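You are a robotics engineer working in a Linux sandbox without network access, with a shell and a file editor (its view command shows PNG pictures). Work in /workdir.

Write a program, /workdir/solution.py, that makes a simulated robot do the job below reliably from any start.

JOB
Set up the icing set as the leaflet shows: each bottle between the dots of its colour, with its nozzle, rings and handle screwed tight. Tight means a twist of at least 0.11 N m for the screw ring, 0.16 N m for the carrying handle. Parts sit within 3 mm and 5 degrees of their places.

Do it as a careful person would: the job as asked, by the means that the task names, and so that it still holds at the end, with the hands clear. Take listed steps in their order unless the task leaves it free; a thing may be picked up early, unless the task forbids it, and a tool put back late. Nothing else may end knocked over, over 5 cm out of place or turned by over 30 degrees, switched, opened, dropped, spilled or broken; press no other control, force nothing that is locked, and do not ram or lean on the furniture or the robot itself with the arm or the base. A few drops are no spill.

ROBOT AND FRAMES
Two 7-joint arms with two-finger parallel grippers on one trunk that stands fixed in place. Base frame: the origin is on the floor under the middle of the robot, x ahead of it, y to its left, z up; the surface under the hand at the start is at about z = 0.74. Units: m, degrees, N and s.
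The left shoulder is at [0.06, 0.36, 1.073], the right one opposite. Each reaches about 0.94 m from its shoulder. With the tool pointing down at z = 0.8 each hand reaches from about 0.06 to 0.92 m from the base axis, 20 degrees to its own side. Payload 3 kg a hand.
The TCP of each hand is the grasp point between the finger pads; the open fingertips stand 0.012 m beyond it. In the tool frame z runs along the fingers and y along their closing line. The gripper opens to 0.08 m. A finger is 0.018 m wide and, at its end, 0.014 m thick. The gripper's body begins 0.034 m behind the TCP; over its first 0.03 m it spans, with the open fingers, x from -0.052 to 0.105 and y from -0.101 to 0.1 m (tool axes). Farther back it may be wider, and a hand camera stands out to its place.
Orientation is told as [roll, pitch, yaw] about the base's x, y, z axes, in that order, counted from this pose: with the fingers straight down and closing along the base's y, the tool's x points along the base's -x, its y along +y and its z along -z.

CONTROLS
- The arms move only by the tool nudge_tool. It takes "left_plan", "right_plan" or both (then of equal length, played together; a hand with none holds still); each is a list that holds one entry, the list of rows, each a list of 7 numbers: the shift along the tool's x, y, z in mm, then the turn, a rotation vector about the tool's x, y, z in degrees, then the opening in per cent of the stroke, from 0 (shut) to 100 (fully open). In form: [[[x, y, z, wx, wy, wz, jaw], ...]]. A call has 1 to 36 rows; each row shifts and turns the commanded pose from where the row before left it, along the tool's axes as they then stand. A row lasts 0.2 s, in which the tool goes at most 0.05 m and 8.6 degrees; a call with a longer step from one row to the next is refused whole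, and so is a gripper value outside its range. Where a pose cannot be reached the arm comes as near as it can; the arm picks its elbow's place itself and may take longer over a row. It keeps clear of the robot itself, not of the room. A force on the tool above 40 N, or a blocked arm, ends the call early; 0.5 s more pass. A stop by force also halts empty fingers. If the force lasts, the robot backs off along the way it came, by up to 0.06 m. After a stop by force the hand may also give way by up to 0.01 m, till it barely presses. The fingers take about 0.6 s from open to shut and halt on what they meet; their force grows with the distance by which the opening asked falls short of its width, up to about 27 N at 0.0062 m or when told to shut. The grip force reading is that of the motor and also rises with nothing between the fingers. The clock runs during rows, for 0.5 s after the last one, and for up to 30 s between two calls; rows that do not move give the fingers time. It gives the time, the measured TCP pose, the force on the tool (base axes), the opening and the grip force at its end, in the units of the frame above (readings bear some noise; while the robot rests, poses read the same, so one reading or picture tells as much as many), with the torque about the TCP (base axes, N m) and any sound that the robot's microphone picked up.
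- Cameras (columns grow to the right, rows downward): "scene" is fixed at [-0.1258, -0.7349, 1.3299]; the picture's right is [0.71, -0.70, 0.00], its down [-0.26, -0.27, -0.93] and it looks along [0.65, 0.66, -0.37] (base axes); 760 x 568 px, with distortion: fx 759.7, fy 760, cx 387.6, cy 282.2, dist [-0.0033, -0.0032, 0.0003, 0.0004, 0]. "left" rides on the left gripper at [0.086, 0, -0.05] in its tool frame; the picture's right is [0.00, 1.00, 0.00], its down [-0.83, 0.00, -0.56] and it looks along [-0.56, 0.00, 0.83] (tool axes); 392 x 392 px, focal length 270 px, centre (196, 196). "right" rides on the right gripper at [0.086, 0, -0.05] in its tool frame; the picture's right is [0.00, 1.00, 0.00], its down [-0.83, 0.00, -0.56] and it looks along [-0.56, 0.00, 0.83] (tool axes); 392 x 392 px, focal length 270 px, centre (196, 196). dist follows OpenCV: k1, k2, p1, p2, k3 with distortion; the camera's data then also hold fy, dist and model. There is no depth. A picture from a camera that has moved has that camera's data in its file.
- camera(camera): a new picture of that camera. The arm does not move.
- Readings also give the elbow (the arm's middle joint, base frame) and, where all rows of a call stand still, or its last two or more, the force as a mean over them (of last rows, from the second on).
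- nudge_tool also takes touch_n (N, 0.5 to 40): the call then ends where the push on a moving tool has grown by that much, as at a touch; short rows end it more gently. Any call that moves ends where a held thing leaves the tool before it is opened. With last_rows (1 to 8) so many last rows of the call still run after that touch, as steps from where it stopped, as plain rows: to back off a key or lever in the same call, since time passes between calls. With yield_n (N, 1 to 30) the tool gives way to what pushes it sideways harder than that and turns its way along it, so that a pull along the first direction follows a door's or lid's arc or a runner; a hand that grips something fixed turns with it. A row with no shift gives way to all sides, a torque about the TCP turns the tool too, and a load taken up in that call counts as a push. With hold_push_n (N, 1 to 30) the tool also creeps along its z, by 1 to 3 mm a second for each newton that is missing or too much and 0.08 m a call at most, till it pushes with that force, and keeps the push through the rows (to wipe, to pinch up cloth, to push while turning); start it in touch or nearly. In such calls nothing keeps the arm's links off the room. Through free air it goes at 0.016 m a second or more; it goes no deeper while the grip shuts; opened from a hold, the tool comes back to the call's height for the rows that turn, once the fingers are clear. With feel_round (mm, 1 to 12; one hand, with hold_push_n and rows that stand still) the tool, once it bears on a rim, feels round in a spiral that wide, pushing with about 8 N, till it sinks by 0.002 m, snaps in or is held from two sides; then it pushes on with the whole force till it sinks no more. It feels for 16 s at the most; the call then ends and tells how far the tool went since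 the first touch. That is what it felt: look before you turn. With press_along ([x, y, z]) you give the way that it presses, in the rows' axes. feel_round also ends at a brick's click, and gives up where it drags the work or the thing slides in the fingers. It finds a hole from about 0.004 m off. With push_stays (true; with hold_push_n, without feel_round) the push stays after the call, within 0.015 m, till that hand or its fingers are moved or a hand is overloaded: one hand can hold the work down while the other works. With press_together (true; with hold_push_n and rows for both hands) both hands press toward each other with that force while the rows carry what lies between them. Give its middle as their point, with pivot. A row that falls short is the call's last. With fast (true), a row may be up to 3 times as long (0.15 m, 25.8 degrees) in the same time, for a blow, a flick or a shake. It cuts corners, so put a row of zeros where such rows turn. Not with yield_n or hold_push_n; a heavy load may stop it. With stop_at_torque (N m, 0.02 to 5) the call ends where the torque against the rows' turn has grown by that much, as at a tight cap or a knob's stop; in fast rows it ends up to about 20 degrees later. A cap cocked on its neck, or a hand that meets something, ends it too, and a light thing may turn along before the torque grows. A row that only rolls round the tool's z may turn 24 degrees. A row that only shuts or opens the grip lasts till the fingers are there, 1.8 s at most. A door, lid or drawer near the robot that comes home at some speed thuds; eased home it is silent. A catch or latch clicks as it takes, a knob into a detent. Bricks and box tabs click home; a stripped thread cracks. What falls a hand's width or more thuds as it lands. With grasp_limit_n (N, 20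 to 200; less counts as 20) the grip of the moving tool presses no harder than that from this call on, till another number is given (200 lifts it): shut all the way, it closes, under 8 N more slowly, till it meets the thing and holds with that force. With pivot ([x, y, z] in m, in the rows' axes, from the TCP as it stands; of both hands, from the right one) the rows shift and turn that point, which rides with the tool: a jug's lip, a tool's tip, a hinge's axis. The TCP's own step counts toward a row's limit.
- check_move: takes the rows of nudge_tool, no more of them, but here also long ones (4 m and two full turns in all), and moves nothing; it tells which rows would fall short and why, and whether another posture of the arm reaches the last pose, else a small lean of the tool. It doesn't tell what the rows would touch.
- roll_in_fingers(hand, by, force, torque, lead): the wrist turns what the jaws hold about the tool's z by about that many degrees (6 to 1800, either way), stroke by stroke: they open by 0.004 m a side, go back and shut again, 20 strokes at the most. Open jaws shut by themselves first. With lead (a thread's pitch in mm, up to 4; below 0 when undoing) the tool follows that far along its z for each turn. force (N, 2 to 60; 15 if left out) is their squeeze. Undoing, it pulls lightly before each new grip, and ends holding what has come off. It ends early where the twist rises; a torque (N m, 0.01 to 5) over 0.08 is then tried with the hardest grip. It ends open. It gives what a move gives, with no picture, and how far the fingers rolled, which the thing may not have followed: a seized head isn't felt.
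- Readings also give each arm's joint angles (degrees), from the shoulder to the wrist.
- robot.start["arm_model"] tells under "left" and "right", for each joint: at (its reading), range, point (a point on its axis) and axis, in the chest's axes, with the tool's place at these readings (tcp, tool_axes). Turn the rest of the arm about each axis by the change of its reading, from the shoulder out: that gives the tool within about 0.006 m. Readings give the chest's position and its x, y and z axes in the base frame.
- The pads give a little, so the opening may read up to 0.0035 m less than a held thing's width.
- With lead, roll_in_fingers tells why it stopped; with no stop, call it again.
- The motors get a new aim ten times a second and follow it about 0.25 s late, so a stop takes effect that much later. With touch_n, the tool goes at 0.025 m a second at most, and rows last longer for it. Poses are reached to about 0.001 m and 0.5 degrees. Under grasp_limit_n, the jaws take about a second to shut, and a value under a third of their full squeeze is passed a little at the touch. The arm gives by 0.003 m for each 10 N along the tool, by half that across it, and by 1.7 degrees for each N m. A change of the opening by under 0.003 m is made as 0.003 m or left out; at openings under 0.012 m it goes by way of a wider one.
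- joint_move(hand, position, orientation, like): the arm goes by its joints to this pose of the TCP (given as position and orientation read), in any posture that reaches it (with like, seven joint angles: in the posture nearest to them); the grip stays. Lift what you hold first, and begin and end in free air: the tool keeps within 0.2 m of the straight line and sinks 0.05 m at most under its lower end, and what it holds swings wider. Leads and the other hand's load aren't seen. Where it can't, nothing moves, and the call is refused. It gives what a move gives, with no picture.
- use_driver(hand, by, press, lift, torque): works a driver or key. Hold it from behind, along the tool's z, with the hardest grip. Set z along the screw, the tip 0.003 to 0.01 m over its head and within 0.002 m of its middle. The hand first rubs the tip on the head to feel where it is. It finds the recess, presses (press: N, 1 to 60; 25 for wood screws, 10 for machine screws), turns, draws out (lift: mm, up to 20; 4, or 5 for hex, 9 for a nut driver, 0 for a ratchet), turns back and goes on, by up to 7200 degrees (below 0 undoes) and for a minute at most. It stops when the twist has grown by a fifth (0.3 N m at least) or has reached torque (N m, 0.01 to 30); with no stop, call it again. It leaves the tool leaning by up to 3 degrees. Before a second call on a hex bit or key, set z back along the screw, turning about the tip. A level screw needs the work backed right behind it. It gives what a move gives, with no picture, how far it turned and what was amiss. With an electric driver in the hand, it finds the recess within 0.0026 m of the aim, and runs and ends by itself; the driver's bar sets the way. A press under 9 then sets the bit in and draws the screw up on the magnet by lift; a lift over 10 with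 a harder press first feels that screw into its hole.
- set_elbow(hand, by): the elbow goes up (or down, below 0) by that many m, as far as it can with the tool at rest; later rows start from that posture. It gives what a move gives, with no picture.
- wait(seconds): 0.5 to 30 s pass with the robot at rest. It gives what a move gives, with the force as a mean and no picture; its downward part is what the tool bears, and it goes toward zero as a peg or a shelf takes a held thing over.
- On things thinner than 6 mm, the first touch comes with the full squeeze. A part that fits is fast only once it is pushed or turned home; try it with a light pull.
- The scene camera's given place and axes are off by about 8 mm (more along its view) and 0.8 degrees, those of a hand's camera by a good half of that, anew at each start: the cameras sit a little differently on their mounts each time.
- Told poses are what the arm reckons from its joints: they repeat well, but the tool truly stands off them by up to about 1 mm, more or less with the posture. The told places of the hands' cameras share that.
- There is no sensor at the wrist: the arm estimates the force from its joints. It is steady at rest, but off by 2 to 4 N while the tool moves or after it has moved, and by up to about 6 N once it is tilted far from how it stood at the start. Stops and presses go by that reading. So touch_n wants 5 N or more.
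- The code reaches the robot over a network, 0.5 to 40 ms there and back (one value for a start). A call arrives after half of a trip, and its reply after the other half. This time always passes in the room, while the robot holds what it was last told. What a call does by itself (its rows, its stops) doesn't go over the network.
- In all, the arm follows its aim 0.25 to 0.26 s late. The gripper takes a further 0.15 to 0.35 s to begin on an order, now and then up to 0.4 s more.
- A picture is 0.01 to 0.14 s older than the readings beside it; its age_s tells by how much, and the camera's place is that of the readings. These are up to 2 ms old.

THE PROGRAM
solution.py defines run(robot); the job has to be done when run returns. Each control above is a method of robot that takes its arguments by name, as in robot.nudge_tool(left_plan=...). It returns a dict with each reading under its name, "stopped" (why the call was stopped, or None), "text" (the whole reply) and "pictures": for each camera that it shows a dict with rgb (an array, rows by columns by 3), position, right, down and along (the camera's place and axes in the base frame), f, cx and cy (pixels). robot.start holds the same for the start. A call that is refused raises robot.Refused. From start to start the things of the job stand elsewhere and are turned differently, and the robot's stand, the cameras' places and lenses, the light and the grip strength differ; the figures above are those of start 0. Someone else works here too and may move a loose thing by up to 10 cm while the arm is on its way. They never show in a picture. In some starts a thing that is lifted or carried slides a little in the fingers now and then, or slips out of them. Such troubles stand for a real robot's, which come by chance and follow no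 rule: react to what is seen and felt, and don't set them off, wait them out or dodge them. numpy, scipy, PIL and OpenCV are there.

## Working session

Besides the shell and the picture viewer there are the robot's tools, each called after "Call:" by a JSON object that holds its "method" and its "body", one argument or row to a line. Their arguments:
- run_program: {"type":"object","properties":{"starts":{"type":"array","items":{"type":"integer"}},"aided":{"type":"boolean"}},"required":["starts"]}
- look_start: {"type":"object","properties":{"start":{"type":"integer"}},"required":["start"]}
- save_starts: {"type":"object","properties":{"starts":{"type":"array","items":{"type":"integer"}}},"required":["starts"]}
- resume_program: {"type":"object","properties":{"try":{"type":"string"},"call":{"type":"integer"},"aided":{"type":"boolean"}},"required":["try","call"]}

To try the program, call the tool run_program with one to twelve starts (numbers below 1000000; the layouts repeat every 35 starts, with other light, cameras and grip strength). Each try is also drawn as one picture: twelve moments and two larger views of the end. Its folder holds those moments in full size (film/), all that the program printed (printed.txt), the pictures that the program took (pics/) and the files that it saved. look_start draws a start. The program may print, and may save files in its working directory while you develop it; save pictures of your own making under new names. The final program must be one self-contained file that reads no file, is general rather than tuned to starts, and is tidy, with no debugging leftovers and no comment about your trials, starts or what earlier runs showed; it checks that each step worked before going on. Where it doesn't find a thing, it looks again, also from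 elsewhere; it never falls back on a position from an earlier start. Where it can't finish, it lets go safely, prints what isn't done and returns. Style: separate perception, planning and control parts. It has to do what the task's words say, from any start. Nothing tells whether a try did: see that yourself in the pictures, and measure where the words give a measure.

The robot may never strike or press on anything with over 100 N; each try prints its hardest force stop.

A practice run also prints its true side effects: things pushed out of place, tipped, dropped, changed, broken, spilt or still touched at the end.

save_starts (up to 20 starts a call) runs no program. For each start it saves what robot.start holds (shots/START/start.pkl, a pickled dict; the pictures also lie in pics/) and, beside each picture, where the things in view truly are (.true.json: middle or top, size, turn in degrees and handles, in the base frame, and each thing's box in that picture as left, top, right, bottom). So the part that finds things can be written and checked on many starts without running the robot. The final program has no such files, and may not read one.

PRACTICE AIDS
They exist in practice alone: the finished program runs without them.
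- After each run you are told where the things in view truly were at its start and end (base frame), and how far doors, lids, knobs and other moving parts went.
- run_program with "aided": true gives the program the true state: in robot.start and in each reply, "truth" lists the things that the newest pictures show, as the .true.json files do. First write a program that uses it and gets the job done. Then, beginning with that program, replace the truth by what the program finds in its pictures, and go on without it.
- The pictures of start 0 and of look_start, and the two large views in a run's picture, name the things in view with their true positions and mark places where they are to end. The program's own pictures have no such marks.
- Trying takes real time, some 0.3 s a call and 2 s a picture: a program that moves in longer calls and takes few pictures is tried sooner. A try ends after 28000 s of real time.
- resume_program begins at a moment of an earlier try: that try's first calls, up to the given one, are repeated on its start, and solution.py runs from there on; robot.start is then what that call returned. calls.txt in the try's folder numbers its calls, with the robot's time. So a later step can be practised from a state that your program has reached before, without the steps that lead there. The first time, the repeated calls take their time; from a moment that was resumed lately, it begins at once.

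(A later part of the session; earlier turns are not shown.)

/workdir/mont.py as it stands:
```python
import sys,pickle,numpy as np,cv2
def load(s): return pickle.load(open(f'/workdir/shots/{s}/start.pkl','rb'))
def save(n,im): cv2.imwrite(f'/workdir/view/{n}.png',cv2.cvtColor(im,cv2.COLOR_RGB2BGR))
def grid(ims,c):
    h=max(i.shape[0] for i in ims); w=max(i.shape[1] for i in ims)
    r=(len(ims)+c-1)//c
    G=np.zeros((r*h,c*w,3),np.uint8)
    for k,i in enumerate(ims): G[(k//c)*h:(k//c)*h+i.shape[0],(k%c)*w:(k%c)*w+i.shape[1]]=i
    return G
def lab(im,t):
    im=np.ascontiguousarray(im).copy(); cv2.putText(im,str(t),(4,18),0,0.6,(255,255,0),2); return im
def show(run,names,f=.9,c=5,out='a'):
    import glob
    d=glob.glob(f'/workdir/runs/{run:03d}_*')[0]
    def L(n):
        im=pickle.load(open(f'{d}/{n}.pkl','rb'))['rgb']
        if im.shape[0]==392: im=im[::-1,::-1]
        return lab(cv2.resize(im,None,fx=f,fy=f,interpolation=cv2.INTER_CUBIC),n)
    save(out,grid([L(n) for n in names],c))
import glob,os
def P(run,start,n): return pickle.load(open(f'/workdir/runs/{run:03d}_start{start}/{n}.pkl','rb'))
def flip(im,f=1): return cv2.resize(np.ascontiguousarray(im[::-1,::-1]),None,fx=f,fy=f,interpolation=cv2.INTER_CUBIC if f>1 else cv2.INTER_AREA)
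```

```bash
cd /workdir; cat src/p6_plan.py
```

```text
# ----------------------------------------------------------------------------------------------------------------
# Planning
# ----------------------------------------------------------------------------------------------------------------

def shoulder(side):
    return vec(0.06, 0.36 * SIDES[side], 1.073)


def parking_pose(side):
    return Pose(vec(0.34, 0.47 * SIDES[side], 1.08), TOOL_DOWN)


def posture(side, tool):
    """For an arm with its elbow up: distance from shoulder to wrist, and the angles of the last three joints."""
    base, z = shoulder(side), tool.axis
    flange = tool.p - 0.2068 * z
    forearm = unit(flange - base)
    for _ in range(3):
        line = flange - 0.088 * unit(forearm - (forearm @ z) * z) - base
        stretch = np.linalg.norm(line)
        dip = np.arccos(np.clip((stretch ** 2 + 0.3928 ** 2 - 0.3266 ** 2) / (2 * stretch * 0.3928), -1, 1)) + 0.211
        across = unit(vec(-line[1], line[0], 0))
        forearm = (np.cos(dip) * line + np.sin(dip) * np.cross(across, line)) / stretch
    hinge = unit(np.cross(forearm, z))
    twist = np.degrees(np.arctan2(np.cross(across, hinge) @ forearm, across @ hinge))
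    roll = np.degrees(np.arctan2(hinge @ tool.R[:, 0], hinge @ tool.R[:, 1]))
    middle = 45 * SIDES[side]
    return stretch, twist, angle_between(forearm, z), middle + wrap(roll - middle)


def strain(side, tool):
    """How awkward a tool pose is for an arm; infinite where it is out of reach."""
    stretch, twist, bend, roll = posture(side, tool)
    off_middle = abs(roll - 45 * SIDES[side])
    if not (0.2 < stretch < 0.712 and abs(twist) < 125 and 15 < bend < 155 and off_middle < 157):
        return np.inf
    return (2 * ramp(stretch, 0.685, 0.712) ** 2 + ramp(stretch, 0.33, 0.2) + ramp(off_middle, 110, 157)
            + 0.3 * off_middle / 160 + ramp(abs(twist), 60, 125) + ramp(bend, 120, 155) + ramp(bend, 35, 15))


def gripper_blocks(opening):
    """The gripper as boxes (low corner, high corner) in the tool frame: fingertips, fingers, then the body."""
    fingers = [((-0.009, 0, -0.007), (0.009, 0.0145, 0.011)), ((-0.011, 0.008, -0.020), (0.011, 0.028, -0.007)),
               ((-0.014, 0.016, -0.034), (0.014, 0.042, -0.020))]
    blocks = [np.sort((np.array(f) + vec(0, opening / 2, 0)) * vec(1, side, 1), 0) for f in fingers for side in (-1, 1)]
    return np.array(blocks + [((-0.036, -0.101, -0.11), (0.036, 0.101, -0.034)),
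                              ((-0.052, -0.05, -0.11), (0.107, 0.05, -0.034)),
                              ((-0.06, -0.06, -0.27), (0.06, 0.06, -0.11))])


def block_distance(blocks, points, reach=0.035):
    """The least signed distance between boxes and points in the boxes' frame, up to reach."""
    least = reach
    for low, high in blocks:
        close = points[((points > low - least) & (points < high + least)).all(1)]
        if len(close):
            beyond = np.maximum(low - close, close - high)
            least = min(least, (np.linalg.norm(np.maximum(beyond, 0), axis=1) + np.minimum(beyond.max(1), 0)).min())
    return least


class Obstacles:
    """All that one hand has to keep clear of, as points, with the table as a plane."""

    def __init__(self, scene, side, without=None):
        parked = parking_pose("left" if side == "right" else "right").p
        clouds = [parked + circle(0.11, z, 16) for z in np.arange(0, 0.45, 0.04)]
        clouds += [pose @ shape.skin for shape, pose in scene.solids(without)]
        if scene.table is not None:
            for a, b in zip(scene.table, np.roll(scene.table, -1, 0)):
                if unit(b - a)[0] < -0.9 and a[1] > 0.5:
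                    edge = np.linspace(a, b, int(np.linalg.norm(b - a) / 0.03) + 2) @ np.eye(2, 3)
                    clouds += [edge + z * UP for z in np.arange(TABLE, 1.25, 0.03)]
        self.points = np.vstack(clouds)

    def nearby(self, pose, blocks, reach=0.035):
        """The points round some boxes, in the boxes' frame."""
        local = (self.points - pose.p) @ pose.R
        return local[((local > blocks[:, 0].min(0) - reach) & (local < blocks[:, 1].max(0) + reach)).all(1)]

    def clearance(self, tool, opening, load=None, retreat=0.0):
        """The gap between the nearest obstacle and the gripper, swept back by retreat, or its load (part, grip).

        What lies wholly below the fingertips, as the surface under a part does, doesn't count against them.
        """
        blocks = gripper_blocks(opening)
        blocks[:, 0, 2] -= retreat
        lowest = (blocks * tool.R[2]).min(1).sum(1)
        over_table = tool.p[2] + lowest - TABLE
        gap = min(over_table[2:].min() - 0.003, 1.0 if over_table[:2].min() > 0.0015 else 0.0)
        if gap > 0:
            local = self.nearby(tool, blocks)
            level = local[local @ tool.R[2] > lowest[:2].min() - 0.0012] if retreat else local
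            gap = min(gap, block_distance(blocks[2:], local), block_distance(blocks[:2], level) + 0.002)
        if load is not None:
            shape, pose = load[0].shape, tool @ load[1]
            gap = min(gap, block_distance(shape.boxes, self.nearby(pose, shape.boxes)),
                      (pose @ shape.points)[:, 2].min() - TABLE)
        return gap


class Grasp:
    """A way to hold a part: how high on its axis, at what angle to it, how far short of it, and the jaws' widths."""

    def __init__(self, height, angle, width, opening, short=0.0):
        self.height, self.angle, self.width, self.opening, self.short = height, angle, width, opening, short

    def tool(self, pose, around):
        """The tool's pose for a part at pose, turned about the part's axis by around."""
        held = Pose(self.height * UP, turn(UP, around) @ turn((0, 1, 0), self.angle) @ TOOL_DOWN)
        return pose @ held.backed(self.short)


def both_ways(*angles):
    return sorted({way * angle for angle in angles for way in (-1, 1)}, key=abs)


def grasps_for(part, pose):
    kind = part.kind.name
    if kind == "bottle":
        return ([Grasp(0.071, a, 0.0439, 0.057) for a in both_ways(0, 8, 16)] if is_upright(pose) else
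                [Grasp(0.064, a, 0.0439, 0.057) for a in both_ways(55, 68, 80, 90)])
    if kind == "ring":
        return [Grasp(0.015 + abs(a) * 0.0001, a, 0.0332, w) for w in (0.047, 0.040) for a in both_ways(0, 8, 16, 24)]
    if kind == "nozzle":
        return ([Grasp(0.0225 + abs(a) * 0.00008, a, 0.0164, w) for w in (0.034, 0.025)
                 for a in both_ways(0, 7, 14, 21, 28)] if is_upright(pose) else
                [Grasp(0.019, a, 0.0164, 0.034, 0.0075) for a in both_ways(66, 76, 86, 96)])
    return ([Grasp(0.131, a, 0.0307, 0.05) for a in both_ways(0, 10, 20, 30)] if is_upright(pose) else
            [Grasp(h, a, 0.009, 0.028) for h in (0.07, 0.085, 0.098) for a in both_ways(72, 81, 90, 99, 108)])


class Move:
    """A planned transfer: the hand, its grasp, the tool's poses for taking and placing, and the part's goal."""

    def __init__(self, cost, side, grasp, take, place, goal):
        self.cost, self.side, self.grasp, self.take, self.place, self.goal = cost, side, grasp, take, place, goal


class Planner:
    HOVER = 0.10

    def __init__(self, scene):
        self.scene = scene

    def stance(self, side, part, pose, grasp, obstacles, budget=np.inf, most_lean=180):
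        """The best way (cost, tool pose) within a budget in which a hand can hold a part at a pose and get away."""
        options = []
        for around in range(0, 360, 90 if part.kind.name == "bottle" else 10):
            tool = grasp.tool(pose, around)
            lean = angle_between(tool.axis, -UP)
            if lean <= most_lean and 0.03 * min(lean, 30) < budget:
                options.append((strain(side, tool) + 0.03 * min(lean, 30), tool))
        best = (budget, None)
        for cost, tool in sorted(options, key=lambda o: o[0]):
            if cost >= best[0] - 0.02:
                break
            cost += max(strain(side, tool.backed(self.HOVER)) - strain(side, tool), 0)
            gap = obstacles.clearance(tool, grasp.opening, retreat=self.HOVER) if cost < best[0] else 0
            if gap > 0.002:
                best = min(best, (cost + 3 * ramp(gap, 0.014, 0.002) ** 2, tool), key=lambda b: b[0])
        return best

    def plan(self, part, goals, straight=False, start=None):
        """The best transfer of a part to one of some goals (cost, pose); straight keeps the tool on its axis."""
        start = start or part.pose
        best = Move(12.0, None, None, None, None, None)
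        for side in sorted(SIDES, key=lambda s: np.linalg.norm(start.p - shoulder(s))):
            obstacles = Obstacles(self.scene, side, part)
            for grasp in grasps_for(part, start):
                if straight and grasp.angle:
                    continue
                narrow = 1.0 * (grasp.opening - grasp.width < 0.01)
                taking, take = self.stance(side, part, start, grasp, obstacles, best.cost - narrow, 45)
                for extra, goal in goals if take else ():
                    spent = narrow + taking + extra
                    placing, place = self.stance(side, part, goal, grasp, obstacles, best.cost - spent)
                    if place:
                        best = Move(spent + placing, side, grasp, take, place, goal)
        return best if best.side else None

    def free_spots(self, part, count=3):
        """Bare places on the table that both hands reach well, as (cost, point), best first."""
        things = np.vstack([pose @ shape.skin[::3] for shape, pose in self.scene.solids(part)])
        spots = []
        for point in box(np.arange(0.40, 0.66, 0.02), np.arange(-0.16, 0.3, 0.02), (TABLE,)):
            room = np.linalg.norm((things - point)[:, :2], axis=1).min()
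            if room > 0.04 and self.scene.on_table(point, 0.04):
                spots.append((2 * ramp(room, 0.13, 0.04) + 3 * np.linalg.norm(point[:2] - (0.48, 0.02)), point))
        chosen = []
        for cost, point in sorted(spots, key=lambda s: s[0]):
            if len(chosen) < count and all(np.linalg.norm(point - other) > 0.06 for _, other in chosen):
                chosen.append((cost, point))
        return chosen

    def plan_relay(self, part):
        """A transfer to a bare place: standing the part up there if it can, else laying it down handily."""
        spots = self.free_spots(part)
        move = self.plan(part, [(cost, Pose(point)) for cost, point in spots])
        if move or is_upright(part.pose):
            return move
        tilt, height, _ = part.kind.rests[1]
        lying = [(cost, part.kind.resting(point + height * UP, tilt, 180)) for cost, point in spots]
        return self.plan(part, [(cost, pose.shifted(vec(-0.04, 0, 0))) for cost, pose in lying])

    def viewpoint(self, side, target, distance, swing=0, elevation=65):
        """A tool pose from which the hand's camera looks at a point, as near to the wish as is possible."""
        obstacles = Obstacles(self.scene, side)
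        outward = bearing(target - shoulder(side))
        for easing in np.linspace(0, 1, 6):
            for farther in (0, 0.05, 0.1):
                direction = outward + SIDES[side] * swing * (1 - 0.5 * easing)
                steepness = elevation + (40 - elevation) * easing
                R = turn(UP, direction) @ turn((0, 1, 0), steepness + CAMERA_PITCH - 90) @ TOOL_DOWN
                along = R @ vec(-np.sin(np.radians(CAMERA_PITCH)), 0, np.cos(np.radians(CAMERA_PITCH)))
                tool = Pose(target - along * (distance + farther) - R @ CAMERA_PLACE, R)
                if strain(side, tool) < 2 and obstacles.clearance(tool, STROKE) > 0.028:
                    return tool
        return None

    def route(self, side, start, end, opening, load=None):
        """A path of poses from start to end that clears everything, going as low as that allows."""
        obstacles = Obstacles(self.scene, side, load and load[0])
        at_start, at_end = (min(obstacles.clearance(pose, opening, load) - 0.003, 0.022) for pose in (start, end))
        top = max(start.p[2], end.p[2])
        options = [[start, end]]
        for pull in (0, 0.12):
            for z in np.arange(top, max(top, 1.06) + 0.001, 0.02):
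                lifted = [Pose(vec(*pose.p[:2], z), pose.R) for pose in (start, end)]
                via = [pose.shifted(vec(-pull, 0, 0)) for pose in lifted] if pull else []
                options.append([start, lifted[0], *via, lifted[1], end])
        best = (-np.inf, None)
        for corners in options:
            legs = [Leg(side, a, b) for a, b in zip(corners, corners[1:])]
            spare = np.inf
            for pose in (leg.at(t) for leg in legs for t in leg.samples()):
                wanted = min([0.022] + [gap + 0.5 * np.linalg.norm((pose.p - ref.p)[:2])
                                        for gap, ref in ((at_start, start), (at_end, end))])
                spare = min(spare, obstacles.clearance(pose, opening, load) - wanted,
                            max(0.714, posture(side, start)[0]) - posture(side, pose)[0])
                if spare <= best[0]:
                    break
            if spare >= 0:
                return legs
            best = max(best, (spare, legs), key=lambda b: b[0])
        return best[1]


class Leg:
    """A straight stretch of a path; the tool turns the way round that the wrist's last joint allows."""

    def __init__(self, side, start, end):
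        self.start, self.end = start, end
        self.leans = [turn_between(-UP, pose.axis) for pose in (start, end)]
        self.yaws = [bearing(-(Rotation.from_rotvec(-lean).as_matrix() @ pose.R)[:, 0])
                     for lean, pose in zip(self.leans, (start, end))]
        outward = [bearing(pose.backed(0.2).p - shoulder(side)) - posture(side, pose)[3] for pose in (start, end)]
        expected = outward[1] - outward[0]
        self.yaws[1] = self.yaws[0] + expected + wrap(self.yaws[1] - self.yaws[0] - expected)
        self.length = np.linalg.norm(end.p - start.p)
        self.angle = max(self.at(t).gap(self.at(t + 0.1))[1] for t in (0, 0.45, 0.9)) * 10

    def at(self, t):
        lean = Rotation.from_rotvec((1 - t) * self.leans[0] + t * self.leans[1]).as_matrix()
        return Pose((1 - t) * self.start.p + t * self.end.p,
                    lean @ turn(UP, (1 - t) * self.yaws[0] + t * self.yaws[1]) @ TOOL_DOWN)

    def samples(self):
        return np.linspace(0, 1, int(max(self.length / 0.025, self.angle / 12)) + 2)[1:]

    def rows(self, step, turn_step):
        """Poses one row apart, easing in and out."""
        need = max(self.length / step, self.angle / turn_step)
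        if need < 0.3:
            return [self.end] if self.length > 1e-5 or self.angle > 1e-3 else []
        count = np.arange(int(np.ceil(need + 1.4)))
        pace = np.minimum((np.minimum(count, count[::-1]) + 0.5) / 1.3, 1)
        return [self.at(t) for t in np.cumsum(pace) / pace.sum()]
```

```bash
cd /workdir; cat src/p7_ctrl.py
```

```text
# ----------------------------------------------------------------------------------------------------------------
# Control
# ----------------------------------------------------------------------------------------------------------------

class Setback(Exception):
    """A step went wrong in a way that another attempt may mend."""


class Arm:
    """One arm with its gripper and camera.

    aim follows the pose last commanded, from which rows are counted; load is (part, its pose in the tool frame)
    while a part is held; safe_opening is set while the fingers stand round a part.
    """

    def __init__(self, robot, side):
        self.robot, self.side = robot, side
        self.mount = np.zeros(6)
        self.load = None
        self.safe_opening = None
        self.note(robot.start)
        self.aim, self.jaw = self.pose, self.opening

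    def note(self, reply):
        turned = Rotation.from_euler("xyz", reply[f"{self.side}_orientation"], degrees=True).as_matrix()
        self.pose = Pose(reply[f"{self.side}_position"], turned @ TOOL_DOWN)
        self.opening = reply[f"{self.side}_opening"]
        if self.load:
            self.load[0].pose = self.pose @ self.load[1]
        return reply

    def nudge(self, rows, **options):
        jaw = float(np.clip(100 * self.jaw / STROKE, 0, 100))
        plan = [[float(x) for x in row] + [jaw] for row in rows]
        return self.note(self.robot.nudge_tool(**{f"{self.side}_plan": [plan]}, **options))["stopped"]

    def follow(self, poses, **options):
        """Moves through poses, one per row. Returns True if a touch ended the move early."""
        for first in range(0, len(poses), 36):
            chunk = [self.aim] + poses[first:first + 36]
            steps = [a.inverse() @ b for a, b in zip(chunk, chunk[1:])]
            stopped = self.nudge([[*(1000 * s.p), *Rotation.from_matrix(s.R).as_rotvec(degrees=True)] for s in steps],
                                 **options)
            distance, angle = chunk[-1].gap(self.pose)
            if stopped or distance > 0.004 or angle > 2:
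                self.aim = self.pose
                if stopped and "as much as was asked" in stopped:
                    return True
                raise Setback(stopped or f"the {self.side} arm fell short")
            self.aim = Leg(self.side, chunk[-1], self.pose).at(0.3)
        return False

    def run(self, legs):
        step, turn_step = (0.028, 6.5) if self.load else (0.04, 7.5)
        self.follow([pose for leg in legs for pose in leg.rows(step, turn_step)])

    def straight(self, pose):
        self.run([Leg(self.side, self.aim, pose)])

    def feel(self, pose, force):
        """Goes slowly straight to a pose. Returns True if it met something on the way."""
        leg = Leg(self.side, self.aim, pose)
        return self.follow([leg.at(t) for t in np.linspace(0, 1, int(leg.length / 0.003) + 2)[1:]], touch_n=force)

    def feel_round(self, width):
        """Presses down and searches in a spiral for the hole."""
        down = [float(x) for x in self.aim.R.T @ -UP]
        self.nudge([[0] * 6] * 4, hold_push_n=8, feel_round=width, press_along=down)
        self.aim = self.pose

    def set_jaw(self, opening):
        self.jaw = opening
        self.nudge([[0] * 6])

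    def roll(self, angle, torque, lead):
        """Turns the held part about the tool's axis. Returns how far, and whether the torque was reached."""
        reply = self.note(self.robot.roll_in_fingers(hand=self.side, by=angle, force=15, torque=torque, lead=lead))
        self.aim, self.jaw = self.pose, self.opening
        return abs(reply.get("fingers rolled", 0.0)), "torque asked" in (reply["stopped"] or "")

    def release(self):
        self.load = None
        self.set_jaw(self.safe_opening)

    def withdraw(self):
        """Opens the fingers and draws them back from what they stand round."""
        self.release()
        self.safe_opening = None
        self.straight(self.aim.backed(Planner.HOVER))

    def look(self):
        picture = self.robot.camera(camera=self.side)["pictures"][self.side]
        return View(picture, self.pose, self.opening, self.mount)


class Thread:
    """A screw thread: its pitch (mm), the turn from first touch to tight (degrees) and the torque to ask for."""

    def __init__(self, lead, travel, torque):
        self.lead, self.travel, self.torque = lead, travel, torque


class Job:
    ATTEMPTS = 8
    THREADS = {"ring": Thread(3.0, 940, 0.24), "handle": Thread(1.25, 1400, 0.27)}

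    def __init__(self, robot):
        self.robot = robot
        self.scene = Scene()
        self.planner = Planner(self.scene)
        self.arms = {side: Arm(robot, side) for side in SIDES}
        self.overview = []
        self.caddy_in_doubt = False
        self.ring_on, self.tight = {}, set()

    # Getting about

    def travel(self, arm, pose):
        """Takes an arm to a pose, with the other arm parked out of its way."""
        for other in self.arms.values():
            if other is not arm:
                self.park(other)
        arm.run(self.planner.route(arm.side, arm.aim, pose, max(arm.jaw, arm.opening), arm.load))

    def park(self, arm):
        home = parking_pose(arm.side)
        if arm.pose.gap(home)[0] > 0.02:
            arm.run(self.planner.route(arm.side, arm.aim, home, max(arm.jaw, arm.opening), arm.load))

    def look_at(self, arm, target, distance, swing=0, elevation=65):
        """A list with one view of a point, or with none if the arm can't get a sight of it."""
        pose = self.planner.viewpoint(arm.side, target, distance, swing, elevation)
        if pose is None:
            return []
        self.travel(arm, pose)
        return [arm.look()]

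    def nearest_arm(self, point):
        return min(self.arms.values(), key=lambda arm: np.linalg.norm(point - shoulder(arm.side))
                   - 0.05 * (arm.pose.gap(parking_pose(arm.side))[0] > 0.02))

    # Finding things

    def sweep(self, arm, x=0.62):
        """Views of an arm's side of the table from high up."""
        arm.jaw = STROKE
        views = []
        for y in (0.44, 0.24, 0.04) if arm.side == "left" else (-0.28, -0.1):
            target = vec(x, y, TABLE)
            views += self.look_at(arm, target, 0.44, -SIDES[arm.side] * bearing(target - shoulder(arm.side)), 76)
        return views

    def calibrate_camera(self, arm, views):
        centre = self.scene.caddy @ (CADDY_HEIGHT * UP)
        for swings in ((40, -30, -100), (10, -60, 70)):
            for swing in swings:
                views += self.look_at(arm, centre, 0.26, swing, 62)
            result = calibrate(views, self.scene.caddy)
            if result:
                arm.mount, caddy = result
                for view in views:
                    view.remount(arm.mount)
                return caddy
        raise Setback(f"the {arm.side} camera could not be calibrated")

    def survey(self):
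        scene, left, right = self.scene, self.arms["left"], self.arms["right"]
        views = []
        for x in (0.62, 0.52, 0.7):
            views += self.sweep(left, x)
            scene.caddy, scene.leaflet = find_caddy(views), find_leaflet(views)
            if scene.caddy and scene.leaflet:
                break
        else:
            raise Setback("the caddy or the leaflet was not found")
        scene.caddy = self.calibrate_camera(left, views)
        more = self.sweep(right)
        self.calibrate_camera(right, more)
        views += more
        scene.table, scene.leaflet = find_table(views), find_leaflet(views) or scene.leaflet
        scene.read(views)
        self.overview = views

    def look_round(self, point):
        """Yields ever more views of the surroundings of a point."""
        arm, views = self.nearest_arm(point), []
        arm.jaw = STROKE
        for distance, swings in ((0.3, (25, -35)), (0.38, (-100, 70))):
            for swing in swings:
                views += self.look_at(arm, vec(*point[:2], TABLE + 0.02), distance, swing, 75)
            if views:
                yield views

    def search(self, part):
        """Looks for a part: first round where it was last, then over the whole table."""
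        scene = self.scene
        part.lose()
        for views in () if part.last_seen is None else self.look_round(part.last_seen):
            scene.update(views)
            if scene.find(part, views, part.last_seen):
                return
        for x in (0.62, 0.48, 0.72):
            views = [view for arm in self.arms.values() for view in self.sweep(arm, x)]
            scene.table = find_table(self.overview + views)
            scene.update(views)
            if scene.find(part, views):
                return
        raise Setback(f"the {part.name} was not found")

    def search_caddy(self):
        """Finds the caddy again, and checks that what was put on it is still there."""
        scene = self.scene
        for views in self.look_round(scene.caddy.p):
            if not scene.confirm_caddy(views):
                scene.move_caddy(find_caddy(views) or scene.caddy)
            if scene.confirm_caddy(views):
                self.caddy_in_doubt = False
                for colour in set(COLOURS) - set(self.ring_on):
                    for part in (scene.bottles[colour], scene.nozzles[colour]):
                        if part.seated and not scene.confirm(part, views):
                            part.lose()
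                return
        raise Setback("the caddy was not found")

    def doubt_caddy(self, what):
        self.caddy_in_doubt = True
        raise Setback(f"the {what} was not where it had been")

    # Taking and placing

    def measure_grip(self, arm):
        """Looks at the part in the fingers and notes how it lies there. Returns the view."""
        part, grip = arm.load
        view = arm.look()
        if arm.opening < 0.004:
            raise Setback(f"the {part.name} left the fingers")
        fit = fit_held(part, grip, view)
        if fit.support > 0.3:
            part.pose, arm.load = fit.pose, (part, view.tool.inverse() @ fit.pose)
        return view

    def inspect(self, arm, part):
        """Measures a lying part from two sides at close range. Returns the views."""
        views = []
        for swing in (40, -40):
            views += self.look_at(arm, part.pose @ part.shape.middle, 0.2, swing, 68)
        if not self.scene.find(part, views, part.middle):
            self.search(part)
            return []
        return views

    def take(self, part, move, replan):
        """Picks a part up by a plan, which replan renews if the part lies otherwise. Returns the arm and the plan."""
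        scene, views = self.scene, []
        for _ in range(5):
            if move is None:
                raise Setback(f"no way was found to take the {part.name}")
            arm = self.arms[move.side]
            arm.jaw = max(move.grasp.opening, 0.05)
            if not is_upright(part.pose) and not views:
                views, move = self.inspect(arm, part), replan()
                continue
            self.travel(arm, move.take.backed(Planner.HOVER))
            view, before = arm.look(), part.pose
            scene.update([view], part)
            if not (scene.confirm(part, [view]) and (not views or scene.confirm(part, views + [view]))):
                if not scene.find(part, [view], part.middle, Scene.CERTAIN):
                    self.search(part)
                views, move = [], replan()
                continue
            take = (part.pose @ before.inverse() @ move.take if part.kind.name == "bottle" or not is_upright(before)
                    else move.take.shifted(part.pose.p - before.p))
            room = Obstacles(scene, arm.side, part).clearance(take, move.grasp.opening, retreat=Planner.HOVER)
            if take.gap(move.take)[0] < 0.006 and room > 0.0015 and strain(arm.side, take) < np.inf:
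                self.grasp(arm, part, move.grasp, take)
                return arm, move
            move = replan()
        raise Setback(f"the {part.name} was not where it had been seen")

    def close_in(self, arm, part, grasp, tool):
        """Brings the open fingers round a part."""
        arm.jaw = arm.safe_opening = grasp.opening
        arm.straight(tool.backed(0.04))
        if arm.feel(tool, 12) and arm.pose.gap(tool)[0] > 0.003:
            raise Setback(f"the fingers met something on the way to the {part.name}")

    def grasp(self, arm, part, grasp, tool):
        self.close_in(arm, part, grasp, tool)
        arm.set_jaw(0.0)
        if abs(arm.opening - grasp.width) > 0.004:
            raise Setback(f"the fingers did not close on the {part.name}")
        grip = arm.pose.inverse() @ part.pose
        arm.load = part, grip.shifted(vec(0, -(grip @ (grasp.height * UP))[1], 0))
        arm.straight(arm.aim.shifted(0.03 * UP))

    def placing_pose(self, arm, near, goal, straight=False):
        """The tool pose close to near that puts the held part's base on a goal, and unless straight its axis too."""
        part, grip = arm.load
        R = near.R
        if not straight:
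            R = Rotation.from_rotvec(turn_between(R @ grip.axis, goal.axis)).as_matrix() @ R
        if part.kind.name == "bottle":
            sideways = goal.R.T @ R @ grip.R[:, 0]
            R = turn(goal.axis, -wrap(bearing(sideways), 90)) @ R
        return Pose(goal.p - R @ grip.p, R)

    def set_down(self, arm, near, goal):
        """Puts the held part on the table."""
        part = arm.load[0]
        self.travel(arm, self.placing_pose(arm, near, goal).shifted(0.03 * UP))
        self.measure_grip(arm)
        place = self.placing_pose(arm, near, goal)
        arm.straight(place.shifted(0.012 * UP))
        arm.feel(place.shifted(-0.006 * UP), 6)
        resting = part.pose.shifted((goal.p[2] - part.pose.p[2]) * UP)
        arm.withdraw()
        part.pose = Pose(resting.p, Rotation.from_rotvec(turn_between(resting.axis, goal.axis)).as_matrix() @ resting.R)

    def relay(self, part, move):
        arm, move = self.take(part, move, lambda: self.planner.plan_relay(part))
        self.set_down(arm, move.place, move.goal)

    def fetch(self, part, goal, straight=False):
        """Takes a part with a hand that can bring it to a goal, by way of a bare place if need be."""
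        def direct():
            return self.planner.plan(part, [(0, goal)], straight)

        handle = self.scene.handle
        for _ in range(4):
            if part.pose is None:
                self.search(part)
            move = direct()
            if move and move.cost < 3.3:
                return self.take(part, move, direct)
            detour = self.planner.plan_relay(part)
            crowded = (part is not handle and handle.pose is not None and not handle.seated
                       and np.linalg.norm((handle.pose @ HANDLE.points - part.middle)[:, :2], axis=1).min() < 0.09)
            aside = self.planner.plan_relay(handle) if crowded and (detour is None or detour.cost > 3) else None
            if aside:
                self.relay(handle, aside)
            elif move and (detour is None or detour.cost + 1.5 > move.cost):
                return self.take(part, move, direct)
            else:
                self.relay(part, detour)
        raise Setback(f"the {part.name} could not be brought within reach")

    def insert(self, arm, move, locate, depth, gap, straight=False):
        """Lowers the held part onto the goal that locate measures in a view; it goes in by depth."""
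        part = arm.load[0]
        self.travel(arm, self.placing_pose(arm, move.place, move.goal, straight).shifted((depth + gap) * UP))
        for _ in range(3):
            goal = locate(self.measure_grip(arm))
            place = self.placing_pose(arm, move.place, goal, straight)
            arm.straight(place.shifted((depth + 0.005) * UP))
            arm.feel(place.shifted(-0.004 * UP), 6)
            if part.pose.p[2] - goal.p[2] > 0.0025:
                arm.feel_round(4)
            if part.pose.p[2] - goal.p[2] < 0.003:
                return goal
            arm.straight(place.shifted((depth + gap) * UP))
        raise Setback(f"the {part.name} would not go in")

    def leave_seated(self, arm, goal, slack):
        """Lets go of a part and checks that it sits at its goal."""
        part = arm.load[0]
        arm.withdraw()
        fit = self.scene.refit(part, goal, [arm.look()], 0.002)
        if fit.support < 0.45 or fit.pose.gap(goal)[0] > slack:
            part.lose()
            raise Setback(f"the {part.name} was not seen in its place")
        part.pose, part.seated = fit.pose, True

    def screw(self, arm, seat):
        """Turns the held part down its thread until it is tight, and checks that it has come to its seat."""
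        part = arm.load[0]
        thread = self.THREADS[part.kind.name]
        centred = Pose(vec(*part.pose.p[:2], arm.aim.p[2]), arm.aim.R)
        arm.release()
        part.seated = True
        arm.straight(centred)
        total, stops = 0.0, 0
        while stops < 2 and total < 2 * thread.travel:
            turned, tight = arm.roll(120 if stops else 720, thread.torque, thread.lead)
            total += max(turned, 20)
            stops = stops + 1 if tight else 0
        arm.withdraw()
        fit = self.scene.refit(part, seat, [arm.look()], 0.004)
        part.pose = fit.pose
        if stops < 2:
            raise Setback(f"the {part.name} did not get tight")
        self.tight.add(part)

    # The leaflet's steps

    def measure_caddy(self, view):
        if not self.scene.confirm_caddy([view]):
            self.doubt_caddy("caddy")

    def measure_bottle(self, colour, view):
        if not self.scene.confirm(self.scene.bottles[colour], [view]):
            self.doubt_caddy(f"{colour} bottle")

    def seat_bottle(self, colour):
        def locate(view):
            self.measure_caddy(view)
            return self.scene.pocket(colour)

        arm, move = self.fetch(self.scene.bottles[colour], self.scene.pocket(colour))
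        self.leave_seated(arm, self.insert(arm, move, locate, CADDY_HEIGHT - POCKET_FLOOR, 0.04), 0.005)

    def seat_nozzle(self, colour):
        def locate(view):
            self.measure_bottle(colour, view)
            return self.scene.on_neck(colour, NECK_TOP - SPIGOT)

        arm, move = self.fetch(self.scene.nozzles[colour], self.scene.on_neck(colour, NECK_TOP - SPIGOT))
        self.leave_seated(arm, self.insert(arm, move, locate, SPIGOT, 0.022), 0.0035)

    def screw_ring(self, colour):
        def locate(view):
            self.measure_bottle(colour, view)
            return scene.on_neck(colour, RING_START)

        scene = self.scene
        goal = scene.on_neck(colour, RING_START)
        ring = min((ring for ring in scene.rings if not ring.seated),
                   key=lambda ring: np.linalg.norm(ring.pose.p - goal.p) if ring.pose else np.inf)
        arm, move = self.fetch(ring, goal, straight=True)
        self.insert(arm, move, locate, 0.035, 0.012, straight=True)
        self.ring_on[colour] = ring
        self.screw(arm, scene.on_neck(colour, RING_SEAT))

    def screw_handle(self):
        def locate(view):
            self.measure_caddy(view)
            return self.scene.on_stud(HANDLE_START)

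        arm, move = self.fetch(self.scene.handle, self.scene.on_stud(HANDLE_START), straight=True)
        self.insert(arm, move, locate, 0.009, 0.012, straight=True)
        self.screw(arm, self.scene.on_stud(0))

    # The whole job

    def open_steps(self):
        """The leaflet's steps that are still to do, in their order, as (what is amiss, method, arguments)."""
        scene = self.scene
        steps = [(scene.bottles[c].seated, f"the {c} bottle is not in its pocket", self.seat_bottle, (c,))
                 for c in COLOURS]
        steps += [(scene.nozzles[c].seated, f"the {c} bottle has no nozzle", self.seat_nozzle, (c,)) for c in COLOURS]
        steps += [(self.ring_on.get(c) in self.tight, f"the {c} bottle has no tight ring", self.screw_ring, (c,))
                  for c in COLOURS]
        steps += [(scene.handle in self.tight, "the handle is not tight on the caddy", self.screw_handle, ())]
        return [step[1:] for step in steps if not step[0]]

    def put_aside(self, arm):
        part = arm.load[0]
        point = self.planner.free_spots(part)[0][1]
        lowest = (part.pose @ part.shape.points)[:, 2].min()
        goal = Pose(point) if is_upright(part.pose) else Pose(point + (part.pose.p[2] - lowest) * UP, part.pose.R)
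        self.set_down(arm, arm.aim, goal)

    def free_hands(self):
        """Puts down what a hand still holds and draws the fingers clear."""
        for arm in self.arms.values():
            if arm.load and arm.opening < 0.004:
                arm.load[0].lose()
                arm.load = None
            if arm.load:
                self.put_aside(arm)
            elif arm.safe_opening:
                arm.withdraw()

    def next_step(self):
        self.free_hands()
        if not self.overview:
            self.survey()
        if self.caddy_in_doubt:
            self.search_caddy()
        _, method, arguments = self.open_steps()[0]
        method(*arguments)

    def finish(self):
        self.free_hands()
        for arm in self.arms.values():
            self.park(arm)

    def attempt(self, action):
        try:
            action()
            return True
        except (Setback, self.robot.Refused) as setback:
            print(f"Setback: {setback}.")
            return False

    def perform(self):
        """Does the leaflet's steps in order, trying each several times. Returns what is left undone."""
        tries = Counter()
        while self.open_steps() and tries[self.open_steps()[0][0]] < self.ATTEMPTS:
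            tries[self.open_steps()[0][0]] += 1
            self.attempt(self.next_step)
        any(self.attempt(self.finish) for _ in range(3))
        return [amiss for amiss, _, _ in self.open_steps()]


def run(robot):
    undone = Job(robot).perform()
    print("Not done: " + "; ".join(undone) + "." if undone else "The icing set is assembled.")
```

```bash
cd /workdir; cat dev/tail.py dev/lib.py; ls dev
```

```text
# ======================= development harness =======================
import os as _os
import pickle as _pk, time as _time, traceback as _tb, builtins as _bi
_LOG = []
class _D: truth = []; n = 0; calls = 0; t = 0; known = {}
def _log(*a):
    if not _LOG: _LOG.append(open('log.txt', 'w'))
    _LOG[0].write('%6.1f ' % _D.t + ' '.join(str(x) for x in a) + '\n'); _LOG[0].flush()
def print(*a):
    _log('PRINT', *a); _bi.print('%.0f' % _D.t, *a)
_r = lambda x, k=1: np.round(np.asarray(x, float), k).tolist()
def _true(key, m):
    c = [t for t in _D.truth if key in t['name']]
    return min(c, key=lambda t: np.linalg.norm(m - t['centre'])) if c else None
def _cmp(kind, colour, pose):
    key = {'ring': 'screw', 'handle': 'handle', 'rack': 'rack'}.get(kind.name, colour)
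    m = pose @ vec(0, 0, {'ring': .007, 'rack': .013}.get(kind.name, kind.shape.height / 2)); t = _true(key, m)
    s = 'at %s tilt %.1f' % (_r(m, 4), angle_between(pose.axis, UP))
    if t: s += ' err %s tilt %d' % (_r((m - t['centre']) * 1e3), t['tilt']) + (' yaw %.1f' % wrap(bearing(pose.R[:, 0]) - t['yaw'], 90) if kind.name == 'bottle' else '')
    return s
class _Robot:
    def __init__(s, r): s._r = r; s.start = r.start; s.Refused = r.Refused; _D.truth = r.start.get('truth') or []; _D.t = r.start.get('time', 0)
    def __getattr__(s, name):
        def f(**k):
            _D.calls += 1; r = getattr(s._r, name)(**k); _D.t = r.get('time', _D.t)
            if r.get('truth'): _D.truth = r['truth']
            if name == 'camera':
                _D.last = (r['pictures'][k['camera']], k['camera']); return r
            h = k.get('hand') or ('left' if 'left_plan' in k else 'right'); o = {a: b for a, b in k.items() if 'plan' not in a and a not in ('hand', 'press_along')}
            if name != 'check_move':
                _log('  #%d' % _D.calls, name[:5], h[0], len(k[h + '_plan'][0]) if h + '_plan' in k else '', o or '', r[h + '_position'], _r(r[h + '_orientation'], 0), 'F', r[h + '_wrist_force'], 'op', r[h + '_opening'], 'j' + ','.join('%.0f' % x for x in r[h + '_joint angles']),
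                     ('STOP ' + r['stopped'].replace('the force on the tool changed by as much as was asked', 'TOUCH|').split('|')[0][:160]) if r['stopped'] else '', {a: b for a, b in r.items() if not a.startswith(('left', 'right', 'chest', 'stopped')) and a not in ('text', 'time', 'truth', 'pictures')} or '')
            return r
        return f
_look = Arm.look
def _look2(s):
    v = _look(s); _D.n += 1; v.n = _D.n
    _pk.dump(dict(pic=_D.last[0], tool=(s.pose.p, s.pose.R), opening=s.opening, mount=s.mount, side=s.side, truth=_D.truth, load=s.load and (s.load[0].kind.name, s.load[0].colour, s.load[1].p, s.load[1].R)), open('v%03d.pkl' % _D.n, 'wb'))
    _log('  #%d view %d' % (_D.calls, _D.n), s.side); _watch(); return v
Arm.look = _look2
def _watch():
    for t in _D.truth:
        if 'screw' in t['name']: continue
        k = t['name']; o = _D.known.get(k)
        if o and (np.linalg.norm(np.array(o['centre']) - t['centre']) > .004 or abs(o['tilt'] - t['tilt']) > 4): _log('    TRUE', k, t['centre'], 'yaw', t['yaw'], 'tilt', t['tilt'], 'was', o['centre'])
        _D.known[k] = t
_refit = Scene.refit; _D.quiet = 0
def _refit2(s, part, pose, views, *a, **k):
    f = _refit(s, part, pose, views, *a, **k)
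    if not _D.quiet: _log('    refit', part.name, [v.n for v in views], 'sup %.2f seen %.2f' % (f.support, f.seen), 'moved', _r((f.pose.p - pose.p) * 1e3), _cmp(part.kind, part.colour, f.pose))
    return f
Scene.refit = _refit2
_cand = Scene.candidates
def _cand2(s, part, views, near=None):
    _D.quiet += 1; t0 = _time.time(); F = _cand(s, part, views, near); _D.quiet -= 1
    _log('    find', part.name, [v.n for v in views], '%.1fs' % (_time.time() - t0), *['| %.2f %s' % (f.support, _cmp(part.kind, part.colour, f.pose)) for f in F[:2]]); return F
Scene.candidates = _cand2
_fh = fit_held
def fit_held(part, grip, view):
    f = _fh(part, grip, view); g = view.tool.inverse() @ f.pose
    _log('    held', part.name, view.n, 'sup %.2f' % f.support, 'base moved', _r((g.p - grip.p) * 1e3), 'turn', _r(Rotation.from_matrix(g.R @ grip.R.T).as_rotvec(degrees=True)), _cmp(part.kind, part.colour, f.pose)); return f
_fo = fit_outline
def fit_outline(shape, start, *a, **k):
    f = _fo(shape, start, *a, **k)
    if shape is CADDY: _log('    caddy sup %.2f seen %.2f' % (f.support, f.seen), _r((f.pose.p - start.p) * 1e3), _r(f.pose.p, 4), 'turn %.1f' % f.pose.gap(start)[1])
    return f
_feel = Arm.feel; _fr = Arm.feel_round
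def _ins(s, arm, move, locate, *a, **k):
    def loc(v):
        _D.goal = locate(v); return _D.goal
    g = _insert(s, arm, move, loc, *a, **k); _log('    INSERTED', arm.load[0].name, _r((arm.load[0].pose.p - g.p) * 1e3)); return g
_insert = Job.insert; Job.insert = _ins
def _fr2(s, w):
    _log('    TOUCH', s.load[0].name, _r((s.load[0].pose.p - _D.goal.p) * 1e3)); return _fr(s, w)
Arm.feel_round = _fr2
_cal = calibrate
def calibrate(views, caddy):
    r = _cal(views, caddy); _log('    calibrate', r and (_r(r[0][:3] * 1e3), _r(np.degrees(r[0][3:]), 2), _r(r[1].p, 4)))
    if r: _pk.dump(r[0], open('mount_%s.pkl' % _D.last[1], 'wb'))
    return r
_plan = Planner.plan
def _plan2(s, part, goals, *a, **k):
    t0 = _time.time(); m = _plan(s, part, goals, *a, **k)
    _log('    plan', part.name, '%.1fs' % (_time.time() - t0), m and (m.side, 'cost %.2f' % m.cost, vars(m.grasp), _r(m.take.p, 3), _r(posture(m.side, m.take), 2), _r(m.place.p, 3), _r(posture(m.side, m.place), 2))); return m
Planner.plan = _plan2
for _n in ('seat_bottle', 'seat_nozzle', 'screw_ring', 'screw_handle', 'survey', 'relay', 'search', 'search_caddy', 'put_aside', 'inspect', 'screw', 'insert', 'set_down', 'grasp'):
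    def _w(f, n):
        def g(s, *a, **k):
            _log('==' if n[:2] in ('se', 'sc', 'su') else '--', n, *[getattr(x, 'name', x) for x in a if isinstance(x, (str, Part))]); return f(s, *a, **k)
        return g
    setattr(Job, _n, _w(getattr(Job, _n), _n))
_run = run
def run(robot):
    t0 = _time.time()
    try: _run(_Robot(robot))
    except Exception: _log(_tb.format_exc()); _bi.print(_tb.format_exc()[-700:])
    _bi.print('sim %.0f real %.0f calls %d views %d' % (_D.t, _time.time() - t0, _D.calls, _D.n))
import sys,glob; sys.path.insert(0,'/workdir')
from mont import *
for f in sorted(glob.glob('/workdir/src/p*.py')): exec(compile(open(f).read(),f,'exec'))
R0=np.diag([-1.,1,-1])
S11=[35,38,43,47,49,55,60,61,62,69]
def toolof(S,h): return Pose(S[h+'_position'],Rotation.from_euler('xyz',S[h+'_orientation'],degrees=True).as_matrix()@R0)
def handof(p):
    S=p['state']; return min(('left','right'),key=lambda h:np.linalg.norm(np.array(S[h+'_position'])-p['position']))
def mkview(p,cal):
    h=handof(p); S=p['state']; v=View(p,toolof(S,h),S[h+'_opening'],cal[:6] if h=='left' else cal[6:12]); v.truth=p.get('truth'); v.hand=h; return v
def draw(v,items,f=3,crop=None,gamma=.7):
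    im=cv2.resize((255*(v.rgb/255)**gamma).astype(np.uint8),None,fx=f,fy=f,interpolation=cv2.INTER_CUBIC); U=[]
    for k,(sh,pose) in enumerate(items):
        X,N=sh.outline(pose,v); uv=(v.project(pose@X)+.5)*f-.5; U.append(uv)
        for u in uv:
            if 0<=u[0]<392*f-1 and 0<=u[1]<392*f-1: im[int(round(u[1])),int(round(u[0]))]=(255,0,0); im[int(round(u[1])),min(int(round(u[0]))+1,392*f-1)]=(255,255,0)
    if crop:
        c=(np.vstack(U).min(0)+np.vstack(U).max(0))/2; im=cv2.getRectSubPix(im,(crop,crop),(float(round(c[0]))+.5,float(round(c[1]))+.5))
    return np.ascontiguousarray(im[::-1,::-1])
def true_poses(truth):
    out=[]
    for t in truth:
        n=t['name']; c=np.array(t['centre'])
        sh=BOTTLE if 'bottle' in n else RING if 'ring' in n else HANDLE if 'handle' in n else NOZZLE if 'nozzle' in n and 'rack' not in n else None
        if sh is None or t['tilt']>5: continue
        out.append((n,sh,Pose(vec(c[0],c[1],t['foot_top_z'][0]),turn(UP,t['yaw']))))
    return out
def V(run,start,n):
    d=P(run,start,'v%03d'%n); m=d['mount']
    if not np.any(m):
        f='/workdir/runs/%03d_start%d/mount_%s.pkl'%(run,start,d['side'])
        if os.path.exists(f): m=pickle.load(open(f,'rb'))
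    v=View(d['pic'],Pose(*d['tool']),d['opening'],m); v.truth=d['truth']; v.n=n; v.side=d['side']; v.load=d['load']; return v
def sheet(run,start,ns,f=1.0,c=4,out='a'):
    save(out,grid([lab(flip(P(run,start,'v%03d'%n)['pic']['rgb'],f),n) for n in ns],c))
def tr(v,key): return [t for t in v.truth if key in t['name']]
a1.py
a2.py
a3.py
base0.py
base1.py
cal1.npy
cal11.pkl
cal11b.pkl
cal1b.npy
lib.py
t_c.py
t_cal.py
t_cal2.py
t_col.py
t_dims.py
t_find.py
t_fing.py
t_fit.py
t_pad.py
t_pad2.py
t_plan.py
t_pocket.py
t_prof.py
t_read.py
t_tint.py
tail.py
v1.py
```

View /workdir/start0/pics/000_scene.png

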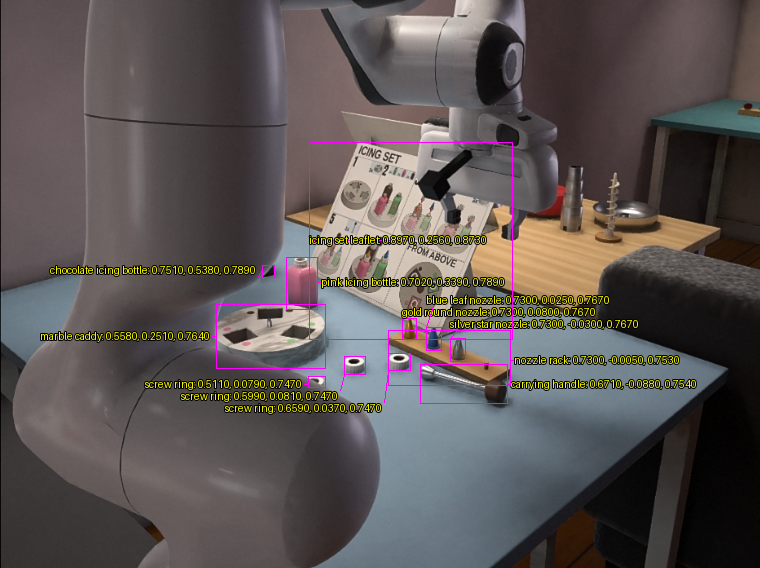

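```bash
cd /workdir; ./L 13 1 300 9999 170 | grep -v "^ *[0-9.]* #" | head -90
```

```text
 363.2 refit ring [38] sup 0.64 seen 0.74 moved [0.5,1.3,1.7] at [0.6229,0.2219,0.8485] tilt 0.1 err [-0.1,1.9,2.5] tilt 0
 363.2 == screw_ring green
 363.2 plan ring 0.2s (left,cost 0.95,{height: 0.015,angle: 0,width: 0.0332,opening: 0.047,short: 0.0},[0.475,-0.018,0.755],[0.49,-0.02,22.75,47.76],[0.534,0.26,0.863],[0
 365.8 refit ring [39] sup 0.85 seen 1.00 moved [1.1,1.1,0.7] at [0.4758,-0.0169,0.7479] tilt 0.0 err [0.8,1.1,0.9] tilt 0
 365.8 -- grasp ring
 373.2 -- insert
 378.3 held ring 40 sup 0.70 base moved [-1.5,-0.3,1.2] turn [0.1,0.5,0.0] at [0.5347,0.2586,0.8995] tilt 0.9 err [-0.3,-0.4,-0.5] tilt 0
 378.3 refit green bottle [40] sup 0.83 seen 0.37 moved [-0.4,-0.1,0.2] at [0.5338,0.2602,0.8001] tilt 0.2 err [-0.2,0.2,1.1] tilt 0 yaw 0.4
 383.2 INSERTED ring [0.6,-0.7,-3.7]
 383.2 == screw
 467.0 refit ring [41] sup 0.69 seen 0.69 moved [0.9,0.4,-0.9] at [0.5347,0.2604,0.8462] tilt 0.2 err [0.7,0.4,0.2] tilt 0
 467.0 == screw_ring chocolate
 467.0 == search ring
 472.9 refit rack [42,43] sup 0.87 seen 0.89 moved [0.6,0.3,-0.6] at [0.6771,-0.052,0.7531] tilt 0.2 err [1.1,-1.0,0.1] tilt 0
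 472.9 find ring [42,43] 2.3s | 0.67 at [0.6108,0.0143,0.7491] tilt 179.9 err [-0.2,0.3,2.1] tilt 180 | 0.60 at [0.612,0.0133,0.7527] tilt 82.6 err [1.0,-0.7,5.7] tilt 18
 472.9 plan ring 0.0s None
 472.9 plan ring 0.1s None
 472.9 plan ring 0.1s None
 472.9 -- relay ring
 472.9 PRINT Setback: no way was found to take the ring.
 472.9 == screw_ring chocolate
 472.9 plan ring 0.0s None
 472.9 plan ring 0.1s None
 472.9 plan ring 0.1s None
 472.9 -- relay ring
 472.9 PRINT Setback: no way was found to take the ring.
 472.9 == screw_ring chocolate
 472.9 plan ring 0.0s None
 472.9 plan ring 0.1s None
 472.9 plan ring 0.1s None
 472.9 -- relay ring
 472.9 PRINT Setback: no way was found to take the ring.
 472.9 == screw_ring chocolate
 472.9 plan ring 0.0s None
 472.9 plan ring 0.0s None
 472.9 plan ring 0.0s None
 472.9 -- relay ring
 472.9 PRINT Setback: no way was found to take the ring.
 472.9 == screw_ring chocolate
 472.9 plan ring 0.0s None
 472.9 plan ring 0.1s None
 472.9 plan ring 0.0s None
 472.9 -- relay ring
 472.9 PRINT Setback: no way was found to take the ring.
 472.9 == screw_ring chocolate
 472.9 plan ring 0.0s None
 472.9 plan ring 0.1s None
 472.9 plan ring 0.1s None
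 472.9 -- relay ring
 472.9 PRINT Setback: no way was found to take the ring.
 472.9 == screw_ring chocolate
 472.9 plan ring 0.0s None
 472.9 plan ring 0.1s None
 472.9 plan ring 0.1s None
 472.9 -- relay ring
 472.9 PRINT Setback: no way was found to take the ring.
 472.9 == screw_ring chocolate
 472.9 plan ring 0.0s None
 472.9 plan ring 0.1s None
 472.9 plan ring 0.1s None
 472.9 -- relay ring
 472.9 PRINT Setback: no way was found to take the ring.
 480.1 PRINT Not done: the chocolate bottle has no tight ring; the handle is not tight on the caddy.
```

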